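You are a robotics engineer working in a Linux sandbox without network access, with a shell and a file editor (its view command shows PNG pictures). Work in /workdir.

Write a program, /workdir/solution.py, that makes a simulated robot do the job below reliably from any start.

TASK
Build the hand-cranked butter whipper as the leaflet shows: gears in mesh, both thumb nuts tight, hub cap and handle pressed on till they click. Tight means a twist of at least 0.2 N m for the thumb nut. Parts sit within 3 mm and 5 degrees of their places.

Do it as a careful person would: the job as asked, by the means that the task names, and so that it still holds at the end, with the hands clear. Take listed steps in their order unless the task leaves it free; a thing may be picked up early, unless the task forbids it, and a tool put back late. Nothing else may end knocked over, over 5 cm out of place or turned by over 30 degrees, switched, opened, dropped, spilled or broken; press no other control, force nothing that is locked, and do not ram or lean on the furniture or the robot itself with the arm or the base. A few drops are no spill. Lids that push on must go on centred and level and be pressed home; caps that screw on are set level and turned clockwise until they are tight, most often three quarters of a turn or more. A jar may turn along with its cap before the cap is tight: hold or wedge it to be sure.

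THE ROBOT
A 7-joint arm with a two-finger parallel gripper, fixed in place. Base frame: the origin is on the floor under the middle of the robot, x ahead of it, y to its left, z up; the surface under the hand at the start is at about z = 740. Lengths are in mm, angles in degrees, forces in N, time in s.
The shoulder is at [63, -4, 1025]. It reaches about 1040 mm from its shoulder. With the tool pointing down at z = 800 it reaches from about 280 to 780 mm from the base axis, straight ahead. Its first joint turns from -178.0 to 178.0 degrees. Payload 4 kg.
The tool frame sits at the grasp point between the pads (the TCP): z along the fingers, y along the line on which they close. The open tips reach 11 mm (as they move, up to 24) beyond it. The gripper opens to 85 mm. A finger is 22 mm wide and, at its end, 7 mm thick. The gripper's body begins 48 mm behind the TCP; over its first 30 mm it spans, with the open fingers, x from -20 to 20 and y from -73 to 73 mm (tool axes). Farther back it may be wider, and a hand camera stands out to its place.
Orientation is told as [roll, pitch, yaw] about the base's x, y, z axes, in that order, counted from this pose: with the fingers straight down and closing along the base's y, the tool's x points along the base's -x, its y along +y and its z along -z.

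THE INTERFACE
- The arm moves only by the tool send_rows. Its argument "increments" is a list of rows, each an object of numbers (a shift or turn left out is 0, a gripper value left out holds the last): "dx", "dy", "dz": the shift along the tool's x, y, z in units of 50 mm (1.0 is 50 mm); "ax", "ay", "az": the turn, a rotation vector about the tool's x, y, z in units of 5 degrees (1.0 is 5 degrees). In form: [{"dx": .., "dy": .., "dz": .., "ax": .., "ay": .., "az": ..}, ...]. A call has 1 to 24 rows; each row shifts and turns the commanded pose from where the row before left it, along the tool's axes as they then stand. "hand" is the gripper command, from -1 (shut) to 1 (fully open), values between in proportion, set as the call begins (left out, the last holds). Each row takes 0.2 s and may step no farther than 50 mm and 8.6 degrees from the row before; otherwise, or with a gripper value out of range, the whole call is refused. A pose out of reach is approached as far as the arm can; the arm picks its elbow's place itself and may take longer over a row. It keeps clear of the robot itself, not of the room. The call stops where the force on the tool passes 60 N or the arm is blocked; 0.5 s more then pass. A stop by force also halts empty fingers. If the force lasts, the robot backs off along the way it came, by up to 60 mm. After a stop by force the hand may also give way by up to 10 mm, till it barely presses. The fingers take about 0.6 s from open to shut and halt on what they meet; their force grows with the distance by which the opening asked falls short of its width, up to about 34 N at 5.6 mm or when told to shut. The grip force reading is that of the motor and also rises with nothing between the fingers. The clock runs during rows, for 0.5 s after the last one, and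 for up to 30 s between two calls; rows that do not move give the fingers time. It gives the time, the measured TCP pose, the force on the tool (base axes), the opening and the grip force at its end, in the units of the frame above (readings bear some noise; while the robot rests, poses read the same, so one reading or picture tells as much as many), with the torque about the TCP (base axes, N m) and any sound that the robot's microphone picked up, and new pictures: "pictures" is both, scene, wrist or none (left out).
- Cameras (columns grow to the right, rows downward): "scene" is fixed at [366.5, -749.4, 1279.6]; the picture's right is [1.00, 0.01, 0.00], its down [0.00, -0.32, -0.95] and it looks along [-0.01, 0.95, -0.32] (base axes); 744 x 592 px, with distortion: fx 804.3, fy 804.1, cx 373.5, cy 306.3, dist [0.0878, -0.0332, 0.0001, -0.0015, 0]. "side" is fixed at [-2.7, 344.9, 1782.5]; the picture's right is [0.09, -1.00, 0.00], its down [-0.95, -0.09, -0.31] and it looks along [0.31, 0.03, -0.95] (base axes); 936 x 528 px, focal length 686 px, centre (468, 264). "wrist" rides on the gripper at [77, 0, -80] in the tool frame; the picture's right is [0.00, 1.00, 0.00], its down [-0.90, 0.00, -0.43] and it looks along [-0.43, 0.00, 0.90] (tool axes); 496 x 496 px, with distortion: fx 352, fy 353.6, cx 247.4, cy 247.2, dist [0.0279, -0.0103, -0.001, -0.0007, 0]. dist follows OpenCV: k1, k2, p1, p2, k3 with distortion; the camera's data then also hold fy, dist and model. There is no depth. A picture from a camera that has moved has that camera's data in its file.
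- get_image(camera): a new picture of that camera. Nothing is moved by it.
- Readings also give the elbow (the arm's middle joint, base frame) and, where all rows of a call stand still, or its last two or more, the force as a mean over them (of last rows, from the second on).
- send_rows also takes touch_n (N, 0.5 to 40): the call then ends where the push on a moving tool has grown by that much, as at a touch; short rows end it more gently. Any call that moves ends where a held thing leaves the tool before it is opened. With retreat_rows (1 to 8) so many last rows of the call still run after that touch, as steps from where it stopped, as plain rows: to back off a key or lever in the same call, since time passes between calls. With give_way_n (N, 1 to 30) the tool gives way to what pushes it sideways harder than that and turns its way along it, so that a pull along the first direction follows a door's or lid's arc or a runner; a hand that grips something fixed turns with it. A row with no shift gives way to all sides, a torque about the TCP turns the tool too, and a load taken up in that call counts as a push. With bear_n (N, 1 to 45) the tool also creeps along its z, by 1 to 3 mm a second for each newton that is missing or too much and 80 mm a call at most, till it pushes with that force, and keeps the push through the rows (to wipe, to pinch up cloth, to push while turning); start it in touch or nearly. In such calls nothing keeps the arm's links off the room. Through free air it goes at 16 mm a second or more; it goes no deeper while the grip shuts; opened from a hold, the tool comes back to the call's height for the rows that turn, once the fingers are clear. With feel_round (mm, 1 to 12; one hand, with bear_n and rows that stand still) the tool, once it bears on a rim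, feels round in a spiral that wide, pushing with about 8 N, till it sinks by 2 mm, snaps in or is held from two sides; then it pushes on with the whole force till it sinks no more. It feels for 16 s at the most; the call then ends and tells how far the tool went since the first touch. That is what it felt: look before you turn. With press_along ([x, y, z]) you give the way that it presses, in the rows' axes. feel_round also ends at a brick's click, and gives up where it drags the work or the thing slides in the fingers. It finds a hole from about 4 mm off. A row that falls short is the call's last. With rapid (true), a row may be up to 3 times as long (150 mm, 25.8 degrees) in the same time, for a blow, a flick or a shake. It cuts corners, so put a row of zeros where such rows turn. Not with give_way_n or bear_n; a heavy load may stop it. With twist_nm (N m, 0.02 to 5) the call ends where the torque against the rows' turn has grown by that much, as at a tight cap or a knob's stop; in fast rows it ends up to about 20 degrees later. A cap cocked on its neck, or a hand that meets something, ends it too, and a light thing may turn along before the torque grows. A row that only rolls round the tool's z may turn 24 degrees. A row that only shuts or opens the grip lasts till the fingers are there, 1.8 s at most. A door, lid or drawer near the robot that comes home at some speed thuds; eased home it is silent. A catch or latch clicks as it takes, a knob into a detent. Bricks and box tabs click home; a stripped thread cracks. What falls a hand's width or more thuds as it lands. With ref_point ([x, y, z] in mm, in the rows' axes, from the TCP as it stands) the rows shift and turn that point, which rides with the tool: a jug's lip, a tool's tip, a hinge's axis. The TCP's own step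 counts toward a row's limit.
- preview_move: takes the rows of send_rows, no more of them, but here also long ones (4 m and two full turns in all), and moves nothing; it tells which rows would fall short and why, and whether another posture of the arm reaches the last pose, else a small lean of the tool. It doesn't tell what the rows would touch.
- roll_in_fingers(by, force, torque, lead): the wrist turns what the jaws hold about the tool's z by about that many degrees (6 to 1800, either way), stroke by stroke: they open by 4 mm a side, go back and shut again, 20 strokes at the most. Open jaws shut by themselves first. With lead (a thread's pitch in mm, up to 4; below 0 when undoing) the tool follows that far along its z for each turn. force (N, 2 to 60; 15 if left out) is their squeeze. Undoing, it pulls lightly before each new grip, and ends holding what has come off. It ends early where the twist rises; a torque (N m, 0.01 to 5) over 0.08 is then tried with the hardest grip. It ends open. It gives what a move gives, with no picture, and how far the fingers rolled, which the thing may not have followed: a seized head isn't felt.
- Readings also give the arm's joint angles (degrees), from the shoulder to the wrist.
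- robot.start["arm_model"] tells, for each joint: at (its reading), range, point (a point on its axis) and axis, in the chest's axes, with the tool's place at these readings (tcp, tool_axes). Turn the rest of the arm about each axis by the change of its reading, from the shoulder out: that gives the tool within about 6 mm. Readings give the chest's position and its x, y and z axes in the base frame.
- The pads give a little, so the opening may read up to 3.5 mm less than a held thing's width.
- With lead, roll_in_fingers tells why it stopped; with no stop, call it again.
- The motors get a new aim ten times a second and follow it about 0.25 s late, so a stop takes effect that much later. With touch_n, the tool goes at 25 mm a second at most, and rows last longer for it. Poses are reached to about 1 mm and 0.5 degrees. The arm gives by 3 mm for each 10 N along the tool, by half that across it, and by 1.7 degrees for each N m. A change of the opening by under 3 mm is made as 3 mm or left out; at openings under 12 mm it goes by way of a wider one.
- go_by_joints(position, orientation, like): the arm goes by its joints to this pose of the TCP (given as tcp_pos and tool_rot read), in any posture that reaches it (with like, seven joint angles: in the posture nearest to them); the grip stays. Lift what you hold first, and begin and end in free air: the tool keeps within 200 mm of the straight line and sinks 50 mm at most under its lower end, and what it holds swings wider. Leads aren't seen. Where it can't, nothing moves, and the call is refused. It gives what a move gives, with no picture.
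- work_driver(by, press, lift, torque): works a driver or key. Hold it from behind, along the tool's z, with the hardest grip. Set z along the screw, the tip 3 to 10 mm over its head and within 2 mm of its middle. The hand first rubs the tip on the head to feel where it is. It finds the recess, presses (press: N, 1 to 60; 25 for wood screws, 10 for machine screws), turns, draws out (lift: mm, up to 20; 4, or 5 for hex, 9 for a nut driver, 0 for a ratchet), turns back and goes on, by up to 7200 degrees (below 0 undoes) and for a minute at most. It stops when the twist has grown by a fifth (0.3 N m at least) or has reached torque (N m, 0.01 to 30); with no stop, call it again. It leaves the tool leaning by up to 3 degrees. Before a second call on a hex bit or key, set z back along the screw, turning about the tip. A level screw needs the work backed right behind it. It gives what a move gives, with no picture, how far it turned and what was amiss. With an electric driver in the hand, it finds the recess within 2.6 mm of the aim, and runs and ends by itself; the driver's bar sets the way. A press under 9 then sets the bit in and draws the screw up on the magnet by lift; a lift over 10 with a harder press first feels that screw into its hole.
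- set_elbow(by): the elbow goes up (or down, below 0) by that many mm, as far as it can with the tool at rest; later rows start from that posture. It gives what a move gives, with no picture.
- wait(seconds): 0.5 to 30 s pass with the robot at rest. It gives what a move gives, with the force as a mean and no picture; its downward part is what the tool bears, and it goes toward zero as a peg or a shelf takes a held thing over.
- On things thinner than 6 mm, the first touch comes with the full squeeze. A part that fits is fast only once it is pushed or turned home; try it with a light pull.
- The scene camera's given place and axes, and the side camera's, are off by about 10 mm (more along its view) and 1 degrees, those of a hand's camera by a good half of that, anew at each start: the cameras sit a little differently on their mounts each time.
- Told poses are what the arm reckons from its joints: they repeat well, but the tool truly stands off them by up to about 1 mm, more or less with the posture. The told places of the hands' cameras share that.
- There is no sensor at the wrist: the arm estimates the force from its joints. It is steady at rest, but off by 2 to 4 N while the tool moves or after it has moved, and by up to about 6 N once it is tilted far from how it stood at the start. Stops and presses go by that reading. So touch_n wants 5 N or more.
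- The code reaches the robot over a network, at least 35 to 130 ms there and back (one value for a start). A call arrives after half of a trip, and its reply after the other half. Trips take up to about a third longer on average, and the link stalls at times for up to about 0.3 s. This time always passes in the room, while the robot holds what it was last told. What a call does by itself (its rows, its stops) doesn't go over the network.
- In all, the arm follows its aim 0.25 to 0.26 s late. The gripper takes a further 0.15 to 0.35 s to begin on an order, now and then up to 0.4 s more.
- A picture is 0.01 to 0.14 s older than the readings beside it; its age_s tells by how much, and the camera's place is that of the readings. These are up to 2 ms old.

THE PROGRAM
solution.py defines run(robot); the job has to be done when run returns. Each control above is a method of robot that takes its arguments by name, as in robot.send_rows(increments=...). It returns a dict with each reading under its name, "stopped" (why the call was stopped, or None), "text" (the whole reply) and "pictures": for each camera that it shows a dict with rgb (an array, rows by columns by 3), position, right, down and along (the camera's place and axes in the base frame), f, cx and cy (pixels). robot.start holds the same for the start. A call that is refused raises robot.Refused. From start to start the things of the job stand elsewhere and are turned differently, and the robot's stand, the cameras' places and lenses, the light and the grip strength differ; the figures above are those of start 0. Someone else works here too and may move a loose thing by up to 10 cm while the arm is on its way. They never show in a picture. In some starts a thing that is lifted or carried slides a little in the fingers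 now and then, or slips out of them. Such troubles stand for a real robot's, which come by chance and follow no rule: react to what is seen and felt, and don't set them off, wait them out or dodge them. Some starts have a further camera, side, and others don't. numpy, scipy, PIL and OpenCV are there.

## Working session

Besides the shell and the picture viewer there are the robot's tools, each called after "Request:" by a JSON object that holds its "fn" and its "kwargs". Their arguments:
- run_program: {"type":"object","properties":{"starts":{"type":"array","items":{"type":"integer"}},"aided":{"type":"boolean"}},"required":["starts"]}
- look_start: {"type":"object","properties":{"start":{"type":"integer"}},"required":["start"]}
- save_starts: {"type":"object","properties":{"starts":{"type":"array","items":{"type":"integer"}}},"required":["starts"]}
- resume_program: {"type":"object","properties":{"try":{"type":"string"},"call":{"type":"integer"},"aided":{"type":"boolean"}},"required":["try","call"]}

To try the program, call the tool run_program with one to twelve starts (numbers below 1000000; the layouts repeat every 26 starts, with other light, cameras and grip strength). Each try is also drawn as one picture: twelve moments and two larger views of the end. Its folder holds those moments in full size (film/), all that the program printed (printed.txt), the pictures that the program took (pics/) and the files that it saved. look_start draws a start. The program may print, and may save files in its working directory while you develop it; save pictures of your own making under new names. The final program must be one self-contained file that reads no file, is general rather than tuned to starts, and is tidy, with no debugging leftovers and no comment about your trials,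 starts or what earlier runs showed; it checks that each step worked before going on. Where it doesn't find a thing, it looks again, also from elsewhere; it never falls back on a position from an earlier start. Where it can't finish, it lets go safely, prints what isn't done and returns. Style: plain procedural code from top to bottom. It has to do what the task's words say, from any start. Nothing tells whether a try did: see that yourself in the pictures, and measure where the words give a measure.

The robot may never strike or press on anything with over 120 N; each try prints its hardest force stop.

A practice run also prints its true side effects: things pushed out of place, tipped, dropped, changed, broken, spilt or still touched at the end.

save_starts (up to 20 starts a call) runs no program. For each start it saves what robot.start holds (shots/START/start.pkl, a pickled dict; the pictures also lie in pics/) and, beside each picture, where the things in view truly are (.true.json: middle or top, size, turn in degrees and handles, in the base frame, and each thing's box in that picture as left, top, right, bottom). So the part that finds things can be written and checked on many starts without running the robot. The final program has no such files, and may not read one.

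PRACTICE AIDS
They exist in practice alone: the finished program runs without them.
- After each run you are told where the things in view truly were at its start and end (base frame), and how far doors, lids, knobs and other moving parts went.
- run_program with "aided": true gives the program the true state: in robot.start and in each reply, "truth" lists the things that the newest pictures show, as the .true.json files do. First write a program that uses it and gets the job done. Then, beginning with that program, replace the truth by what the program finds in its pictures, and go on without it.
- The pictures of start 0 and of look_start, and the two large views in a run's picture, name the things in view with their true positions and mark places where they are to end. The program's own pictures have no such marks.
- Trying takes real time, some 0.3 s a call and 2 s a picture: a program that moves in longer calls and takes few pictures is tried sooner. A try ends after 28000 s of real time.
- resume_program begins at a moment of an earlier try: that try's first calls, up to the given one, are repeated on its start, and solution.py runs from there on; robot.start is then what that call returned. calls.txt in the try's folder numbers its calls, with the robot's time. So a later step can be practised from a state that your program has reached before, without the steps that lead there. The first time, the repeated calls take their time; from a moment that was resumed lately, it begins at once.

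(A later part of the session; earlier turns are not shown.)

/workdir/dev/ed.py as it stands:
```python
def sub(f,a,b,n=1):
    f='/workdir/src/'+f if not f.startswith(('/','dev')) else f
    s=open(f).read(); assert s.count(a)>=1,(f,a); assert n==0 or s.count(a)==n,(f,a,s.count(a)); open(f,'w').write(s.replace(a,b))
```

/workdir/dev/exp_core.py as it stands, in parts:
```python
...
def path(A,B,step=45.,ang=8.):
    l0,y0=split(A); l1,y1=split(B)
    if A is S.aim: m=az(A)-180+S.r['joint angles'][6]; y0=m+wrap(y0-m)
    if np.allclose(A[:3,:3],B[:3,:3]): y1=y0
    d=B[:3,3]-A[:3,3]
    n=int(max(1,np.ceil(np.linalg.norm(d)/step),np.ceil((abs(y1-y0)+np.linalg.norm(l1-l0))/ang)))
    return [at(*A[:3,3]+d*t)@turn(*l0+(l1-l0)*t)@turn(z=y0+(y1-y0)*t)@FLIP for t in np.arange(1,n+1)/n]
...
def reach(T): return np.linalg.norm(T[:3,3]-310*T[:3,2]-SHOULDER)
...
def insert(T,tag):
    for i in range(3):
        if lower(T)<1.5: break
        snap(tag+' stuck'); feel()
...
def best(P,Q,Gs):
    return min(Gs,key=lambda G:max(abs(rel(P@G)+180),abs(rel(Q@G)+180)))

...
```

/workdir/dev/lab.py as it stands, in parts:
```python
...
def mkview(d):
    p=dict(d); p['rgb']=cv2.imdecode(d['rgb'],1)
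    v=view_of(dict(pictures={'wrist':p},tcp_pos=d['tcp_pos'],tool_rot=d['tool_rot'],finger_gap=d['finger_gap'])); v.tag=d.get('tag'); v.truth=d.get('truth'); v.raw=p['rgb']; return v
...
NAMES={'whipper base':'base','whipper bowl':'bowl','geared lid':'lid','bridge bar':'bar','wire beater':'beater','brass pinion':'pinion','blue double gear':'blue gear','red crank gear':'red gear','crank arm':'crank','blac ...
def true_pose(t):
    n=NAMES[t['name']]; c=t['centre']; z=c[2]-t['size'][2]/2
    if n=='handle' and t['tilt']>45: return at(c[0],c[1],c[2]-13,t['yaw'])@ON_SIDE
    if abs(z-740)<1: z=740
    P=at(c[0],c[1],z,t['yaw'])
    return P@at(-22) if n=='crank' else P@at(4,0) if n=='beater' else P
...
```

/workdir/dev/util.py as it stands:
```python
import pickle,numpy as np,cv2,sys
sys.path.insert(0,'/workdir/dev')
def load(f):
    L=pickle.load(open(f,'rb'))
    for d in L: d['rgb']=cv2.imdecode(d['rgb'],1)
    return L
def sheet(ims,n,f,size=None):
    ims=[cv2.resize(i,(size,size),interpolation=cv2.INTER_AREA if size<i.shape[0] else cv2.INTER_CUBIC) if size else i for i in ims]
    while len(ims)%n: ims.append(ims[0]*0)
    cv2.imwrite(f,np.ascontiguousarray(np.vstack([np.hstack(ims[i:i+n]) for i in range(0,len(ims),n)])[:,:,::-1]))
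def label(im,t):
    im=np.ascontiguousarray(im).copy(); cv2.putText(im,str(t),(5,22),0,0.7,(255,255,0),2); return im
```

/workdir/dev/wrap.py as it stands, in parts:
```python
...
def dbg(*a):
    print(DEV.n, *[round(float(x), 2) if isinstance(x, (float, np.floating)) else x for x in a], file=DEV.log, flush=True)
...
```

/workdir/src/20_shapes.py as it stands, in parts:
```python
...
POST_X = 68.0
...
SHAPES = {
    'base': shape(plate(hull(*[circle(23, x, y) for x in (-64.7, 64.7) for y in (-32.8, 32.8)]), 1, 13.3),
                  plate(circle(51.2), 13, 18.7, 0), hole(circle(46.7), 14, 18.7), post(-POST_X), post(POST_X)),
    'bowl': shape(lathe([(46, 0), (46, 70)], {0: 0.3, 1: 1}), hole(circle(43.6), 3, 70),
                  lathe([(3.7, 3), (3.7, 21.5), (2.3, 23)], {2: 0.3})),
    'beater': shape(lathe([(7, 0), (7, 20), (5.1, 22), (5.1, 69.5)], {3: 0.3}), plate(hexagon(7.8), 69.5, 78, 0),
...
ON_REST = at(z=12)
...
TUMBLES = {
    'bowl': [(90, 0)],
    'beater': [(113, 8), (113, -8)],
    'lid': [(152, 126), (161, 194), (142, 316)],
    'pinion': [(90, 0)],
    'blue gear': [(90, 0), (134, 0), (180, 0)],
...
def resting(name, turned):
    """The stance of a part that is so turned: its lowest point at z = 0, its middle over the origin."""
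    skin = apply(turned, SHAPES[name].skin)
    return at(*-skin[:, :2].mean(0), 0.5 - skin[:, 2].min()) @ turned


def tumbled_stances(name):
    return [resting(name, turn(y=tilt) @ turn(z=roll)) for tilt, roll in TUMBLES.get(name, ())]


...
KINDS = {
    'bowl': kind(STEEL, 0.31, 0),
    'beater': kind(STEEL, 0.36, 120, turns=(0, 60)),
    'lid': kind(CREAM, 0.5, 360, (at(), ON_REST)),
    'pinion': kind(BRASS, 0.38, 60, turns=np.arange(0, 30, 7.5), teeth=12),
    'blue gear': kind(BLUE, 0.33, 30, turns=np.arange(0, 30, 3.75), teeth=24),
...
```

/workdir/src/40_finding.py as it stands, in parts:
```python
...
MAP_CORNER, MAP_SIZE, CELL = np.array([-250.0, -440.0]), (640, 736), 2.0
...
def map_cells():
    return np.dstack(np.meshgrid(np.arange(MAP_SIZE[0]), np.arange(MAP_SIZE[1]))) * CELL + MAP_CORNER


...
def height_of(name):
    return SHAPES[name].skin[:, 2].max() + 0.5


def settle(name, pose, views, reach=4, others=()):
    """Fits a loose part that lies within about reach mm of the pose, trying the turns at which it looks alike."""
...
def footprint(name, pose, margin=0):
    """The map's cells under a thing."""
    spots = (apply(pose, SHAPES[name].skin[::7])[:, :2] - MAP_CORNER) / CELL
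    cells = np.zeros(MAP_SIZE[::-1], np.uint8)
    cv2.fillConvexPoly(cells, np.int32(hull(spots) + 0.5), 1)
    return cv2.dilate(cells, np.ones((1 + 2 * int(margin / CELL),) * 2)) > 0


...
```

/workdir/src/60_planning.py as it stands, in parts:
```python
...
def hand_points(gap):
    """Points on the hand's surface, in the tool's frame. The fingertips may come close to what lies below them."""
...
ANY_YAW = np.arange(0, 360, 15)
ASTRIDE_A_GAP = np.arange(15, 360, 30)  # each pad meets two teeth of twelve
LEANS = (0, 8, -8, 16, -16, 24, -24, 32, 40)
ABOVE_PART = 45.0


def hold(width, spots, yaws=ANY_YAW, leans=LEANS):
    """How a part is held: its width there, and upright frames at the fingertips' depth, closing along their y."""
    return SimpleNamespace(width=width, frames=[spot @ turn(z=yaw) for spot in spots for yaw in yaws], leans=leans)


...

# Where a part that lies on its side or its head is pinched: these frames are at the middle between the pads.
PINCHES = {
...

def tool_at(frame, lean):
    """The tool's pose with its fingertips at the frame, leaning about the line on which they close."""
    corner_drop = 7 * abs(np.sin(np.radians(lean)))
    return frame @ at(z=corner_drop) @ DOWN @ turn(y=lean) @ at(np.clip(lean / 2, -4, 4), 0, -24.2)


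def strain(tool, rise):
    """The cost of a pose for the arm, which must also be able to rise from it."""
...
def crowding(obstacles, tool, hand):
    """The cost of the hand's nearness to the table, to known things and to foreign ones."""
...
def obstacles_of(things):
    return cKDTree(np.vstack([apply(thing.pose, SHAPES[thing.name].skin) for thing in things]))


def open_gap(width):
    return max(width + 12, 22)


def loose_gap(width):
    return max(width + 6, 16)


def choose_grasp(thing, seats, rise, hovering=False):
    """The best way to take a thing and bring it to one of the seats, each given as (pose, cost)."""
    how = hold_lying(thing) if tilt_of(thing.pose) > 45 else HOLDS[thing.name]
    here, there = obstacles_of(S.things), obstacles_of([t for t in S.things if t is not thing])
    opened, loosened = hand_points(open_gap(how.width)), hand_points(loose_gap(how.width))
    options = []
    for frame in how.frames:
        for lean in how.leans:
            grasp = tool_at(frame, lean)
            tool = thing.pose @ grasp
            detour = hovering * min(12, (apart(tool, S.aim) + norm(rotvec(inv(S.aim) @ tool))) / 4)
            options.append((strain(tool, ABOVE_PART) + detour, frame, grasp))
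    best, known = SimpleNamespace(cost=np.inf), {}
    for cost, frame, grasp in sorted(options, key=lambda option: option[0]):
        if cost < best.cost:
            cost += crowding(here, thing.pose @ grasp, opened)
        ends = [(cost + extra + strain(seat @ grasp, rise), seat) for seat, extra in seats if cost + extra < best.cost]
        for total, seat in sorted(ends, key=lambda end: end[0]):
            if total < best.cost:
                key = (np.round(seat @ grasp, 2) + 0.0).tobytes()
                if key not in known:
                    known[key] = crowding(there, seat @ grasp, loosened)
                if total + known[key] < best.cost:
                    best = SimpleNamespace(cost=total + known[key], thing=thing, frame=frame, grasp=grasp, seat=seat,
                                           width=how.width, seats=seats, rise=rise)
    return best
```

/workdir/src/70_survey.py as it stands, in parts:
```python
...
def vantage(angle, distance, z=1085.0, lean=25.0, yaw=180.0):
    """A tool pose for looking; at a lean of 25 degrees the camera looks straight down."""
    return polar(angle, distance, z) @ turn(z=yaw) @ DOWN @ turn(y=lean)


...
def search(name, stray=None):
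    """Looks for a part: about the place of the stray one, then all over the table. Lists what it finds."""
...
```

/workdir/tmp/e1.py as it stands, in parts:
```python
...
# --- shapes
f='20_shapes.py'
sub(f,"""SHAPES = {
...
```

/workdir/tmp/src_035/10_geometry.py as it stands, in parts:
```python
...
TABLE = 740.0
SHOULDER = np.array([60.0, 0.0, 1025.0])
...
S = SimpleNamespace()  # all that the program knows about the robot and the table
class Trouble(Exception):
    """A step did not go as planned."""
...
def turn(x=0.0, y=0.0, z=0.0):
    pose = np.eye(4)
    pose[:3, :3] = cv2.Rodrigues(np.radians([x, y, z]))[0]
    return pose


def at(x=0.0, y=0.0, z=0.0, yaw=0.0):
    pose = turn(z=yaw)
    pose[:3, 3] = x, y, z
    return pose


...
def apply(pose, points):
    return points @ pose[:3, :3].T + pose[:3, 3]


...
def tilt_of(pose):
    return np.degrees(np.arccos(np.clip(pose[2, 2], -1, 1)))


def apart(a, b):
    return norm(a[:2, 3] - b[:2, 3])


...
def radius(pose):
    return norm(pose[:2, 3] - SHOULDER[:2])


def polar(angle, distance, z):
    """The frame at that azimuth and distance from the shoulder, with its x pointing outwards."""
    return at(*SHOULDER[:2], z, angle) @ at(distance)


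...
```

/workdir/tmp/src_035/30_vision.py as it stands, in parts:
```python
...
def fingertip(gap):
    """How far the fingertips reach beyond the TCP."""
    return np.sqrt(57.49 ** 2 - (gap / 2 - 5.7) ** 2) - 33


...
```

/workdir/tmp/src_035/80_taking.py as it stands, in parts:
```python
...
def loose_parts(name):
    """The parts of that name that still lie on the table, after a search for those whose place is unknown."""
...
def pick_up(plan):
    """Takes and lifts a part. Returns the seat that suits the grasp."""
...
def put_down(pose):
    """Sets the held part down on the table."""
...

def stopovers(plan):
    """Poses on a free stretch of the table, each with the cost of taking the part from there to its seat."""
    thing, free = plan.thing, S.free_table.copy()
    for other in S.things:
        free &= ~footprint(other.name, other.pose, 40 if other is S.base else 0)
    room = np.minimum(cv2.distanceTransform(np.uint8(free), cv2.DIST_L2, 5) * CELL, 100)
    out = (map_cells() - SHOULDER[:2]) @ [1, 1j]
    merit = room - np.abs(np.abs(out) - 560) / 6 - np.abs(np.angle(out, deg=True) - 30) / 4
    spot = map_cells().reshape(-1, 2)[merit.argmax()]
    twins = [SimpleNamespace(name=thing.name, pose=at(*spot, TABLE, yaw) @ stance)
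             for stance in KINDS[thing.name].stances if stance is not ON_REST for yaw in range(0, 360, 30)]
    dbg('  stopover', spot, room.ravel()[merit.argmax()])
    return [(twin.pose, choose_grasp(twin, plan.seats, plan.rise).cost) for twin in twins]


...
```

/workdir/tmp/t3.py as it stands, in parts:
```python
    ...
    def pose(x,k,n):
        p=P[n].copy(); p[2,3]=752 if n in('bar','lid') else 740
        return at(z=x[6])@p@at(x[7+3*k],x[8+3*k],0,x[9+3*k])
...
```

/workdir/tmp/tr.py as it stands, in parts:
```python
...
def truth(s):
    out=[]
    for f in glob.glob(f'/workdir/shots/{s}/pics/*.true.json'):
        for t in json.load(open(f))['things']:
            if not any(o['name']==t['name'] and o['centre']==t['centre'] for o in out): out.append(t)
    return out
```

```bash
cd /workdir && cat tmp/s6.py tmp/s12.py tmp/p1.py
```

```text
exec(open('/workdir/dev/lab.py').read())
ims=[]
for f in sys.argv[1:]:
    A=load_run(f)[:19]; V=A[:14]; t0=time.time(); T=truths(A[:19])
    S.mount=np.eye(4); S.calibrated=False; S.things=[]
    base,sh=calib(A); S.calibrated=True
    S.base=SimpleNamespace(name='base',pose=base,built=True,lost=False); S.things=[S.base]
    S.table_tone=table_tone(V,base)
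    maps=level_maps(V); S.table=table_in(maps)
    left=find_things([s.name for s in STEPS]+['leaflet'],V,maps,S.table); txt=''
    for t in S.things:
        c=[p for n,p in T if n==t.name]
        if not c: txt+=f' [{t.name}?]'; continue
        p=min(c,key=lambda p:apart(p,t.pose)); d=apart(p,t.pose); per=180 if t.name=='base' else KINDS[t.name].period if t.name!='red gear' else 12.857
        dy=wrap(yaw_of(p)-yaw_of(t.pose),per) if per else np.degrees(np.arccos(min(1,p[:3,2]@t.pose[:3,2])))
        if d>(12 if t.name=='leaflet' else 2.5) or abs(dy)>4 or abs(p[2,3]-t.pose[2,3])>3: txt+=f' [{t.name} d{d:.0f} dz{t.pose[2,3]-p[2,3]:.0f} yaw{dy:.0f}]'
    map_the_rest(maps); F=S.foreign.data
    print(f,round(sh,2),'left',left,txt,f'{time.time()-t0:.0f}s',flush=True)
    pickle.dump({k:v for k,v in vars(S).items()},open(f'tmp/S{f.split("start")[1]}.pkl','wb'))
    im=sum(from_above(v,v.rgb*v.clear[...,None],TABLE) for v in V)/np.maximum(maps.seen[0],.01)[...,None]; im=np.ascontiguousarray(im.clip(0,255).astype(np.uint8))
    for p in F: cv2.circle(im,tuple(np.int32((p[:2]-MAP_CORNER)/2).tolist()),1,(int((p[2]-740)*2.3),0,255-int((p[2]-740)*2.3)),-1)
    for t in S.things: cv2.drawContours(im,cv2.findContours(np.uint8(footprint(t.name,t.pose)),0,1)[0],-1,(255,255,0),1)
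    cv2.drawContours(im,cv2.findContours(np.uint8(S.table),0,1)[0],-1,(0,255,0),1)
    s=f.split('start')[1]; cv2.imwrite(f'tmp/map{s}.png',label(im[::-1].copy(),s)[:,:,::-1])
import resource; print('maxrss MB',resource.getrusage(resource.RUSAGE_SELF).ru_maxrss//1024)
exec(open('/workdir/dev/lab.py').read())
for f in sys.argv[1:]:
    A=load_run(f)[:19]; V=A[:14]; T=truths(A[:19]); t0=time.time()
    S.mount=np.eye(4); S.calibrated=False; S.things=[]
    base,sh=calib(A); S.calibrated=True
    S.table_tone=table_tone(V,base); maps=level_maps(V); S.table=table_in(maps); txt=[]
    far=agreement('base',base,V)
    for name in KINDS:
        if name in('base','leaflet'): continue
        P=[p for n,p in T if n==name]; tr=[]; fa=[]
        for st in KINDS[name].stances:
          for k,(p,sc) in enumerate(candidates(name,st,maps,S.table)):
            W=[v for v in V if len(tones_at(v,apply(p,SHAPES[name].skin[::200])))]
            d0=min(apart(p,t) for t in P) if P else 99
            if W and coloured_like(name,p,W):
                q,s=settle(name,p,W); d=min(apart(q,t)+9*(abs(tilt_of(q)-tilt_of(t))>45) for t in P) if P else 99
                other=min(apart(q,t) for n,t in T)<30
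                (tr if d<4 else [] if other else fa).append((round(float(s),2),len(W),k,round(sc,2),tilt_of(q)>45,q[:2,3].round()))
            elif d0<4 and tilt_of(p)<45: txt.append(f'({name} colour)')
        tr.sort(reverse=True,key=lambda a:a[0]); fa.sort(reverse=True,key=lambda a:a[0])
        txt.append(f"{name[:4]} "+'/'.join(f'{a[0]:.2f}' for a in tr[:len(P)])+(f" F{fa[0][0]:.2f}v{fa[0][1]}{'L'*int(fa[0][4])}" if fa and fa[0][0]>.25 else '')+(' MISSING' if len(tr)<len(P) else ''))
    print(f.split('start')[1],f'base {sh:.2f} {far:.2f}',' | '.join(txt),flush=True)
exec(open('/workdir/dev/lab.py').read())
sys.path.insert(0,'/workdir/tmp'); from tr import truth
LOG=[]
def dbg(*a): LOG.append(a)
def audit(poses,name):
    rows=rows_for(poses); t=''
    st=max(50*norm([r['dx'],r['dy'],r['dz']]) for r in rows); an=max(5*norm([r['ax'],r['ay'],r['az']]) for r in rows)
    if st>49 or an>8.5: t+=f' ROW{st:.0f}/{an:.1f}'
    pts=hand_points(S.held.gap if S.held else 40)
    if S.held: pts=np.vstack([pts,apply(S.held.grip,SHAPES[S.held.name].skin[::10])])
    tree=obstacles_of([x for x in S.things if x is not S.held]); c=[tree.query(apply(p,pts),distance_upper_bound=30)[0].min() for p in poses]
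    A=[arm_for(p) for p in poses]
    if min(c[:-3] or [99])<6: t+=f' clear{min(c[:-3]):.0f}'
    if max(abs(a.roll) for a in A)>172: t+=' roll%.0f'%max(abs(a.roll) for a in A)
    if max(a.bend for a in A)>115: t+=' bend%.0f'%max(a.bend for a in A)
    if min(a.stretch for a in A)<270 or max(a.stretch for a in A)>731: t+=' stretch'
    if len(poses)>70: t+=f' n{len(poses)}'
    return f' <{name}{t}>' if t else ''
def move(p,rise):
    th=p.thing; above=raised(th.pose@p.grasp,ABOVE_PART); t=audit(route(above),th.name+' go')
    S.aim=raised(th.pose@p.grasp,35); S.held=th; th.grip=inv(p.grasp); th.gap=p.width
    P=carrying(raised(p.seat@p.grasp,rise)); t+=audit(P,th.name); H.append((len(P),np.mean([(q@th.grip)[2,3]-TABLE for q in P]),max((q@th.grip)[2,3]-TABLE for q in P)))
    S.held=None; S.aim=vantage(azimuth(S.base.pose), radius(S.base.pose) - 30, TABLE + 225); th.pose=p.seat; S.aim=within_reach(S.aim)
    return t
for s in map(int,sys.argv[1:]):
    T=[(NAMES[t['name']],true_pose(t)) for t in truth(s) if t['name'] in NAMES]; H=[]
    S.things=[SimpleNamespace(name=n,pose=p@at(0,-90,2) if n=='leaflet' else p,built=n=='base',lost=False) for n,p in T]; S.held=None
    S.base=built('base'); S.foreign=cKDTree([[0,0,0]]); S.aim=vantage(0,400); txt=''; t0=time.time(); S.free_table=np.ones(MAP_SIZE[::-1],bool)
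    for st in STEPS:
        P=[choose_grasp(t,seats(st),st.rise) for t in S.things if t.name==st.name and not t.built]
        if not P:
            txt+=f' {st.name}:none'; S.things.append(SimpleNamespace(name=st.name,pose=seats(st)[0][0],built=True)); continue
        p=min(P,key=lambda p:p.cost)
        if p.cost>150:
            t1=time.time(); d=choose_grasp(p.thing,stopovers(p),25); txt+=f' [{st.name} {p.cost:.0f} detour {d.cost:.0f} tilt{tilt_of(d.seat):.0f} {time.time()-t1:.0f}s]'
            txt+=move(d,25); p=choose_grasp(p.thing,seats(st),st.rise)
        if p.cost>70: txt+=f" [{st.name} {p.cost:.0f}]"
        if st.name=='handle' or max(abs(arm_for(q@p.grasp).twist) for q in (p.thing.pose,p.seat))>80: txt+=' {'+st.name+f' {p.cost:.0f} '+' -> '.join('l%.0f t%.0f b%.0f r%.0f'%(180-tilt_of(q@p.grasp),a.twist,a.bend,a.roll) for q in (p.thing.pose,p.seat) for a in [arm_for(q@p.grasp)])+'}'
        txt+=move(p,st.rise); p.thing.built=True
        if st.name=='lid' and abs(wrap(yaw_of(p.seat)-yaw_of(S.base.pose)))>90: S.base.pose=S.base.pose@turn(z=180)
        if st.name=='nut': p.thing.pose=raised(p.seat,-7.3)
    print(s%26,txt,np.mean(H,0).round(),flush=True)
```

```bash
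cd /workdir
python - <<'E'
exec(open('dev/ed.py').read())
sub('20_shapes.py',"""    'bowl': [(90, 0)],
""","")
s=open('src/60_planning.py').read()
a=s.index("# Where a part that lies on its side or its head is pinched"); b=s.index("def tool_at(")
s=s[:a]+'''# Where a part that is not upright may be pinched; these frames lie midway between the pads.
PINCHES = {
    'beater': hold(10.2, [at(z=58)], ANY_YAW[:12]),
    'lid': hold(26, [at(-POST_X, 0, 3), at(POST_X, 0, 3)], [0]),
    'pinion': hold(26.9, [at(z=5)], ASTRIDE_A_GAP[:6]),
    'blue gear': hold(50.6, [at(z=5)], ANY_YAW[:12]),
    'red gear': hold(18, [at(z=25)], ANY_YAW[:12]),
    'sleeve': hold(17, [at(z=16)], ANY_YAW[:12]),
    'nut': hold(27, [at(z=8)], ANY_YAW[:12]),
    'crank': hold(71.5, [at(22.75, 0, 5)], [90]),
    'cap': hold(20, [at(z=6)], ANY_YAW[:12]),
    'handle': hold(26, [at(z=22.5)], ANY_YAW[:12]),
}


def hold_lying(thing):
    """How a part is held that is not upright: from above, across those of its pinches that lie most nearly level."""
    pinch, spots = PINCHES[thing.name], []
    slopes = [abs(np.degrees(np.arcsin((thing.pose @ frame)[2, 1]))) for frame in pinch.frames]
    for frame, slope in zip(pinch.frames, slopes):
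        if slope < min(slopes) + 16:
            across = thing.pose @ frame
            depth = min(11, across[2, 3] - TABLE - 2 - slope / 2) + 24 - fingertip(pinch.width)
            spots.append(frame @ turn(y=np.degrees(np.arctan2(across[2, 0], across[2, 2]))) @ at(z=-depth))
    return hold(pinch.width, spots, (0, 180), STEEP_LEANS)


'''+s[b:]
s=s.replace("ABOVE_PART = 45.0\n","STEEP_LEANS = (-55, -45, -30, -22, -15, 0, 15, 25, 35, 45, 55)\nABOVE_PART = 45.0\n")
s=s.replace('''def choose_grasp(thing, seats, rise, hovering=False):
    """The best way to take a thing and bring it to one of the seats, each given as (pose, cost)."""
''','''def turnovers(name, frame):
    """Poses on the free spot in which a part, held at the frame, is turned towards upright; each with a cost."""
    stances = [resting(name, turn(y=angle) @ inv(frame)) for angle in (-120, -105, -90, 90, 105, 120)]
    return [(at(*S.free_spot, TABLE + height, yaw) @ stance, (tilt_of(stance) / 8) ** 2 + 2 * height)
            for stance in stances if tilt_of(stance) < 95 for yaw in range(0, 360, 30) for height in (0, 6, 12)]


def choose_grasp(thing, seats, rise, hovering=False):
    """The best way to take a thing and bring it to one of the seats, each a (pose, cost), or else to turn it over."""
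''')
s=s.replace('''        if cost < best.cost:
            cost += crowding(here, thing.pose @ grasp, opened)
        ends = [(cost + extra + strain(seat @ grasp, rise), seat) for seat, extra in seats if cost + extra < best.cost]
''','''        if cost >= best.cost:
            break
        cost += crowding(here, thing.pose @ grasp, opened)
        ends = [(cost + extra + strain(seat @ grasp, rise), seat)
                for seat, extra in seats or turnovers(thing.name, frame) if cost + extra < best.cost]
''')
open('src/60_planning.py','w').write(s)
s=open('src/80_taking.py').read()
a=s.index("def stopovers(plan):")
s=s[:a]+'''def find_free_spot():
    """The middle of a free stretch of the table within easy reach."""
    free = S.free_table.copy()
    for thing in S.things:
        free &= ~footprint(thing.name, thing.pose, 40 if thing is S.base else 0)
    room = np.minimum(cv2.distanceTransform(np.uint8(free), cv2.DIST_L2, 5) * CELL, 100)
    out = (map_cells() - SHOULDER[:2]) @ [1, 1j]
    merit = room - np.abs(np.abs(out) - 560) / 6 - np.abs(np.angle(out, deg=True) - 30) / 4
    dbg('  free spot', map_cells().reshape(-1, 2)[merit.argmax()], room.ravel()[merit.argmax()])
    return map_cells().reshape(-1, 2)[merit.argmax()]


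def stopovers(plan):
    """Poses on a free stretch of the table, each with the cost of taking the part from there to its seat."""
    name, spot = plan.thing.name, find_free_spot()
    twins = [SimpleNamespace(name=name, pose=at(*spot, TABLE, yaw) @ stance)
             for stance in KINDS[name].stances if stance is not ON_REST for yaw in range(0, 360, 30)]
    return [(twin.pose, choose_grasp(twin, plan.seats, plan.rise).cost) for twin in twins]


def has_tumbled(thing):
    return thing.name in TUMBLES and tilt_of(thing.pose) > 45


def turn_over(thing):
    """Lets a part that has tumbled down on a free stretch of the table, as nearly upright as the hand can."""
    S.free_spot = find_free_spot()
    plan = choose_grasp(thing, None, 25)
    dbg('  turn over', thing.name, plan.cost, tilt_of(thing.pose), '->', tilt_of(plan.seat), 'leans', 180 - tilt_of(thing.pose @ plan.grasp), 180 - tilt_of(plan.seat @ plan.grasp))
    put_down(pick_up(plan))
    thing.lost = True


def fetch(name, seats, rise):
    """Takes a part so that it can go to one of the seats, setting it down on the way if no single grasp will do."""
    for _ in range(4):
        parts = [thing for thing in loose_parts(name) if not has_tumbled(thing)]
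        if parts:
            break
        turn_over(loose_parts(name)[0])
    else:
        raise Trouble('it does not stay upright')
    plan = min([choose_grasp(thing, seats, rise) for thing in parts], key=lambda plan: plan.cost)
    if plan.cost > 150:
        detour = choose_grasp(plan.thing, stopovers(plan), 25)
        dbg('  detour', plan.cost, detour.cost)
        if detour.cost < plan.cost - 30:
            put_down(pick_up(detour))
            plan = choose_grasp(plan.thing, seats, rise)
    return pick_up(plan)
'''
open('src/80_taking.py','w').write(s)
E
dev/build.sh; cat tmp/tr.py | head -20
```

```text
1714 solution.py
import pickle, json, glob, numpy as np
def truth(s):
    out=[]
    for f in glob.glob(f'/workdir/shots/{s}/pics/*.true.json'):
        for t in json.load(open(f))['things']:
            if not any(o['name']==t['name'] and o['centre']==t['centre'] for o in out): out.append(t)
    return out
```

```bash
cd /workdir && python - <<'E'
exec(open('dev/ed.py').read())
sub('80_taking.py',"""    put_down(pick_up(plan))
    thing.lost = True
""","""    put_down(pick_up(plan))
    thing.lost = not search(thing.name, thing)
""")
E
cat > tmp/t1.py <<'E'
exec(open('/workdir/dev/lab.py').read())
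sys.path.insert(0,'/workdir/tmp'); from tr import truth
rng=np.random.default_rng(int(sys.argv[1]))
s=int(sys.argv[1])
T=[(NAMES[t['name']],true_pose(t)) for t in truth(s) if t['name'] in NAMES]
base=[p for n,p in T if n=='base'][0]
S.base=SimpleNamespace(name='base',pose=base,built=True,lost=False); S.foreign=cKDTree([[0,0,0]]); S.aim=vantage(0,400); S.held=None
S.free_table=np.ones(MAP_SIZE[::-1],bool)
for name in TUMBLES:
    for st in tumbled_stances(name):
        while True:
            p=polar(rng.uniform(-10,70),rng.uniform(400,660),TABLE)@turn(z=rng.uniform(0,360))@st
            if apart(p,base)>170: break
        th=SimpleNamespace(name=name,pose=p,built=False,lost=False); S.things=[S.base,th]
        t0=time.time(); S.free_spot=find_free_spot(); plan=choose_grasp(th,None,25)
        low=apply(plan.seat,SHAPES[name].skin)[:,2].min()-TABLE
        print(f"{name:10s} r{radius(p):.0f} tilt {tilt_of(p):.0f} -> {tilt_of(plan.seat):.0f} cost {plan.cost:.0f} leans {180-tilt_of(p@plan.grasp):.0f} {180-tilt_of(plan.seat@plan.grasp):.0f} height {low:.0f} crowd {crowding(obstacles_of(S.things),p@plan.grasp,hand_points(open_gap(plan.width))):.0f} {crowding(obstacles_of([S.base]),plan.seat@plan.grasp,hand_points(loose_gap(plan.width))):.0f} {time.time()-t0:.1f}s",flush=True)
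E
(python tmp/t1.py 0 > tmp/o0.txt 2>&1 &) ; python tmp/t1.py 3; sleep 5; cat tmp/o0.txt
```

```text
beater     r453 tilt 113 -> 23 cost 42 leans 45 45 height 0 crowd 5 0 2.1s
beater     r453 tilt 113 -> 25 cost 60 leans 48 45 height 0 crowd 14 0 2.0s
lid        r441 tilt 152 -> 58 cost 113 leans 37 75 height 0 crowd 3 0 2.6s
lid        r504 tilt 161 -> 57 cost 113 leans 25 80 height 0 crowd 3 0 1.7s
lid        r553 tilt 142 -> 61 cost 148 leans 38 60 height 6 crowd 27 3 2.3s
pinion     r471 tilt 90 -> 0 cost 69 leans 33 60 height 12 crowd 4 6 1.4s
blue gear  r410 tilt 90 -> 0 cost 53 leans 55 35 height 6 crowd 4 2 2.8s
blue gear  r427 tilt 134 -> 30 cost 61 leans 46 60 height 0 crowd 4 1 2.7s
blue gear  r593 tilt 180 -> 75 cost 134 leans 45 60 height 0 crowd 3 0 15.8s
red gear   r621 tilt 121 -> 16 cost 51 leans 55 50 height 0 crowd 6 0 2.2s
sleeve     r625 tilt 90 -> 0 cost 49 leans 47 45 height 0 crowd 3 3 1.8s
nut        r584 tilt 90 -> 0 cost 54 leans 56 35 height 6 crowd 5 2 2.6s
nut        r559 tilt 180 -> 75 cost 154 leans 45 60 height 6 crowd 11 1 14.7s
crank      r571 tilt 90 -> 0 cost 64 leans 30 60 height 6 crowd 5 12 0.8s
crank      r616 tilt 90 -> 0 cost 71 leans 30 60 height 6 crowd 5 12 0.6s
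crank      r540 tilt 158 -> 72 cost 137 leans 32 60 height 0 crowd 18 3 0.7s
crank      r400 tilt 158 -> 72 cost 139 leans 32 60 height 0 crowd 18 3 0.9s
cap        r619 tilt 90 -> 0 cost 68 leans 33 60 height 12 crowd 3 4 1.5s
cap        r528 tilt 180 -> 75 cost 160 leans 45 60 height 6 crowd 12 6 10.1s
beater     r440 tilt 113 -> 23 cost 46 leans 31 60 height 0 crowd 4 0 1.2s
beater     r585 tilt 113 -> 23 cost 84 leans 17 75 height 0 crowd 18 0 1.6s
lid        r592 tilt 152 -> 43 cost 89 leans 58 65 height 0 crowd 3 0 1.3s
lid        r410 tilt 161 -> 42 cost 83 leans 55 65 height 0 crowd 3 0 2.0s
lid        r626 tilt 142 -> 31 cost 74 leans 59 65 height 0 crowd 3 0 0.9s
pinion     r505 tilt 90 -> 0 cost 69 leans 33 60 height 12 crowd 4 6 1.0s
blue gear  r580 tilt 90 -> 0 cost 50 leans 56 35 height 6 crowd 4 2 2.3s
blue gear  r494 tilt 134 -> 44 cost 69 leans 30 60 height 0 crowd 4 0 1.2s
blue gear  r501 tilt 180 -> 75 cost 133 leans 45 60 height 0 crowd 3 0 13.1s
red gear   r540 tilt 121 -> 31 cost 61 leans 45 45 height 0 crowd 9 0 2.0s
sleeve     r619 tilt 90 -> 0 cost 85 leans 26 68 height 12 crowd 3 1 1.4s
nut        r552 tilt 90 -> 0 cost 52 leans 56 35 height 6 crowd 5 2 2.6s
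nut        r488 tilt 180 -> 75 cost 154 leans 45 60 height 6 crowd 11 1 12.6s
crank      r593 tilt 90 -> 0 cost 64 leans 30 60 height 6 crowd 5 12 1.0s
crank      r614 tilt 90 -> 0 cost 334 leans 16 75 height 0 crowd 4 280 0.6s
crank      r459 tilt 158 -> 72 cost 138 leans 32 60 height 0 crowd 18 3 1.1s
crank      r440 tilt 158 -> 57 cost 367 leans 46 60 height 0 crowd 273 1 1.4s
cap        r446 tilt 90 -> 0 cost 59 leans 47 45 height 12 crowd 4 1 2.0s
cap        r478 tilt 180 -> 75 cost 159 leans 45 60 height 6 crowd 12 6 13.6s
```

```bash
cd /workdir && python - <<'E'
exec(open('dev/ed.py').read())
sub('60_planning.py',"""    stances = [resting(name, turn(y=angle) @ inv(frame)) for angle in (-120, -105, -90, 90, 105, 120)]
    return [(at(*S.free_spot, TABLE + height, yaw) @ stance, (tilt_of(stance) / 8) ** 2 + 2 * height)
            for stance in stances if tilt_of(stance) < 95 for yaw in range(0, 360, 30) for height in (0, 6, 12)]
""","""    stances = [resting(name, turn(y=angle) @ inv(frame)) for angle in (-120, -105, -90, 0, 90, 105, 120)]
    return [(at(*S.free_spot, TABLE + height, yaw) @ stance, 1.4 * tilt_of(stance) + 2 * height)
            for stance in stances for yaw in range(0, 360, 30) for height in (0, 6, 12)]
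""")
E
(python tmp/t1.py 0 > tmp/o0.txt 2>&1 &) ; grep -n "nut" runs/038_start154/log.txt | head -40; grep -n "" runs/039_start154/log.txt | head -30
```

```text
122:151 ==== STEP 9 nut clock 413.6
123:151 nut plan 6.87 [567.1 358.7 812.9] lean 8.0 rolls -6.34 -4.9
124:152   confirm nut 78 0.75 [0.5 0.2 0.1] 0.0
128:159 DROP nut 11/17 from [-76.7  68.  117.2] tilt 0.39 shot 81 truth [(array([ 42., 320.,   6.]), 0), (array([-160.,  121.,    6.]), 180)]
129:159 TROUBLE nut it slipped out of the fingers
131:165 found again nut [624.2 428.6 739.6] from [567.3 359.1 775.6]
132:165 nut plan 7.42 [450.6 204.6 812.7] lean 8.0 rolls 3.34 -4.92
133:166   confirm nut 85 0.63 [ 0.4 -0.   0.1] 0.0
136:173 DROP nut 2/25 from [ 43.9 319.4  34.3] tilt 1.07 shot 88 truth [(array([ 36., 296.,   6.]), 0), (array([-160.,  121.,    6.]), 180)]
137:173 TROUBLE nut it slipped out of the fingers
139:179 found again nut [453.9 229.9 739.9] from [449.3 204.4 774.9]
140:179 nut plan 6.78 [454.4 230.2 812.9] lean 8.0 rolls -0.38 -4.91
141:180   confirm nut 92 0.66 [0.2 0.1 0.1] 0.0
150:191 ==== STEP 10 nut clock 503.0
151:191 nut plan 7.87 [624.7 428.9 812.6] lean 8.0 rolls -8.17 -15.06
152:192   confirm nut 97 0.65 [ 1.6  0.9 -0.2] 0.0
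156:199 DROP nut 2/22 from [-161.5  119.2   34.6] tilt 0.9 shot 100 truth [(array([-68.,   0., 136.]), 0), (array([-132.,  104.,    6.]), 180)]
157:199 TROUBLE nut it slipped out of the fingers
159:205 found again nut [593.9 440.9 739.7] from [626.3 429.7 774.4]
160:205 nut plan 7.21 [593.9 440.9 811.4] lean 0.0 rolls 5.45 1.99
161:206   confirm nut 104 0.64 [ 1.5  1.2 -0.1] 0.0
164:213 DROP nut 14/20 from [-21.2  44.6 163.9] tilt 0.53 shot 107 truth [(array([-68.,   0., 136.]), 0), (array([ 25.,  29., 119.]), 175)]
165:213 TROUBLE nut it slipped out of the fingers
1:191 ==== STEP 10 nut clock 503.0
2:191 nut plan 7.87 [624.7 428.9 812.6] lean 8.0 rolls -8.17 -15.06
3:192   confirm nut 0 0.68 [ 1.4  1.1 -0.2] 0.0
4:195   around 1 left -0.88 0.51 [ 0.8  0.4 -0.1] [-0.2  0.  -0. ]
5:197   grip 2 0.45 [ 0.1 -0.3 -0. ] [0.1 0.8 0. ] gap 26.9
6:198   grip 3 0.49 [ 0.1 -0.  -0. ] [0.  0.1 0. ] gap 26.9
7:198   whipper 0.57 [-0.1  0. ] -0.0 free 0.57 [-0.1  0.1] -0.02
8:198   off [-0.6 -1.  30. ] [-0.1 -0.1 -0. ]
9:199   lowered 0 left 3.3 [0.4 0.7] [1.5, 3.9, -2.1]
10:200   grip 4 0.48 [-0.   0.1 -0. ] [ 0.   0.1 -0. ] gap 26.9
11:200   whipper 0.56 [-0.1 -0. ] -0.01 free 0.57 [-0.2 -0. ] -0.05
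12:200   off [ 0.1 -0.3 10. ] [-0.1 -0.2 -0. ]
13:201   lowered 1 left 4.18 [ 0.2 -0.4] [0.5, 0.6, 0.4]
14:203   lowered 2 left 3.98 [-0.3  0.1] [0.9, 0.4, 0.5]
15:205   lowered 3 left -3.02 [-0.1 -0.1] [0.7, 0.7, -0.3]
16:208   whipper 5 0.67 [0.1 0.2 0. ] -0.01
17:208   seated 0.64 [ 1.3 -0.4 -4.1] 0.0
18:208   stroke plan (np.float64(32.166345859268006), np.float64(0.0), np.float64(119.99999999999997), 180)
19:211 TROUBLE nut the fingers did not close on the nut
20:214   whipper 6 0.64 [-0.1  0.   0. ] -0.18
21:214   stroke plan (np.float64(32.235936278594934), np.float64(0.0), np.float64(120.00000000000001), 180)
22:217 TROUBLE nut the fingers did not close on the nut
23:220   whipper 7 0.64 [-0.1 -0.1  0. ] 0.15
24:220   stroke plan (np.float64(32.185213924813496), np.float64(0.0), np.float64(119.99999999999997), 180)
25:223 TROUBLE nut the fingers did not close on the nut
26:226   whipper 8 0.64 [0.  0.1 0. ] -0.1
27:226   stroke plan (np.float64(32.22113740361396), np.float64(0.0), np.float64(119.99999999999997), 180)
28:229 TROUBLE nut the fingers did not close on the nut
29:232   whipper 9 0.64 [-0.1 -0.1  0. ] 0.03
30:232   stroke plan (np.float64(32.21219850598303), np.float64(1.7075472840133443e-06), np.float64(119.99999999999999), 180)
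```

```bash
cd /workdir && cat tmp/o0.txt | cut -c1-110; cat > tmp/t2.py <<'E'
exec(open('/workdir/dev/lab.py').read())
import re
def flipped(name,pose): return pose@at(z=height_of(name))@turn(x=180)
for r in sys.argv[1:]:
    L=pickle.load(open(r+'/shots.pkl','rb')); txt=''
    for l in open(r+'/log.txt'):
        m=re.search(r'confirm (nut|cap) (\d+)',l)
        if not m: continue
        n,k=m.group(1),int(m.group(2)); x=L[k]; v=mkview(x); v.tool=x['tool']; S.mount=x['mount']; S.calibrated=True
        p=min([p for a,p,b in x['things'] if a==n and not b],key=lambda p:apart(p,v.tool))
        t=min([t for t in x['truth'] if NAMES.get(t['name'])==n],key=lambda t:norm(np.array(t['centre'][:2])-p[:2,3]))
        a=settle(n,p,[v]); b=settle(n,flipped(n,p),[v])
        txt+=f" | {n} true{t.get('tilt',0)} up {a[1]:.2f} flip {b[1]:.2f}"
    print(r[5:],txt,flush=True)
E
python tmp/t2.py runs/038_start154 runs/039_start154 runs/038_start156 runs/038_start157 runs/038_start15[0-3] runs/035* runs/032*
```

```text
beater     r440 tilt 113 -> 8 cost 64 leans 31 75 height 0 crowd 4 0 1.6s
beater     r585 tilt 113 -> 23 cost 108 leans 17 75 height 0 crowd 18 0 1.7s
lid        r592 tilt 152 -> 43 cost 120 leans 58 65 height 0 crowd 3 0 1.3s
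lid        r410 tilt 161 -> 42 cost 114 leans 55 65 height 0 crowd 3 0 1.6s
lid        r626 tilt 142 -> 31 cost 102 leans 59 65 height 0 crowd 3 0 0.7s
pinion     r505 tilt 90 -> 0 cost 69 leans 33 60 height 12 crowd 4 6 0.7s
038_start154  | nut true0 up 0.81 flip 0.44 | nut true0 up 0.69 flip 0.31 | nut true0 up 0.70 flip 0.33 | nut true180 up 0.74 flip 0.69 | nut true180 up 0.73 flip 0.64
039_start154  | nut true180 up 0.77 flip 0.70
038_start156 
038_start157 
038_start150  | cap true0 up 0.72 flip 0.48 | cap true0 up 0.81 flip 0.55 | cap true0 up 0.81 flip 0.54 | cap true0 up 0.71 flip 0.48
038_start151 
038_start152 
038_start153 
035_start133  | nut true0 up 0.85 flip 0.42 | nut true0 up 0.83 flip 0.42 | cap true0 up 0.76 flip 0.56
035_start136  | nut true0 up 0.80 flip 0.40 | nut true0 up 0.84 flip 0.44 | cap true0 up 0.70 flip 0.51
035_start138  | nut true0 up 0.79 flip 0.41 | nut true0 up 0.78 flip 0.41 | cap true0 up 0.67 flip 0.48
035_start140  | nut true0 up 0.81 flip 0.39 | nut true0 up 0.83 flip 0.41 | cap true0 up 0.77 flip 0.57
035_start145  | nut true0 up 0.80 flip 0.40 | nut true0 up 0.77 flip 0.36 | cap true0 up 0.75 flip 0.51
035_start146  | nut true0 up 0.73 flip 0.33 | nut true0 up 0.81 flip 0.42 | cap true0 up 0.76 flip 0.54
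035_start147  | nut true0 up 0.84 flip 0.43 | nut true0 up 0.82 flip 0.39 | cap true0 up 0.70 flip 0.50
035_start148  | nut true0 up 0.76 flip 0.40 | nut true0 up 0.77 flip 0.38 | cap true0 up 0.72 flip 0.51
032_start106  | nut true0 up 0.73 flip 0.34 | nut true0 up 0.71 flip 0.32 | cap true0 up 0.70 flip 0.47
032_start108  | nut true0 up 0.63 flip 0.31 | nut true0 up 0.72 flip 0.34 | cap true0 up 0.69 flip 0.49
032_start111  | nut true0 up 0.74 flip 0.36 | nut true0 up 0.80 flip 0.42 | cap true0 up 0.78 flip 0.57
032_start116  | nut true0 up 0.79 flip 0.38 | nut true0 up 0.79 flip 0.38 | cap true0 up 0.74 flip 0.55
032_start117  | nut true0 up 0.85 flip 0.42 | nut true0 up 0.00 flip 0.00 | nut true0 up 0.82 flip 0.41 | cap true0 up 0.85 flip 0.63
032_start118  | nut true0 up 0.71 flip 0.35 | nut true0 up 0.79 flip 0.39 | cap true0 up 0.79 flip 0.55
032_start123  | nut true0 up 0.76 flip 0.36 | nut true0 up 0.79 flip 0.42 | cap true0 up 0.74 flip 0.53
032_start127  | nut true0 up 0.75 flip 0.35 | nut true0 up 0.75 flip 0.37 | cap true0 up 0.74 flip 0.52
```

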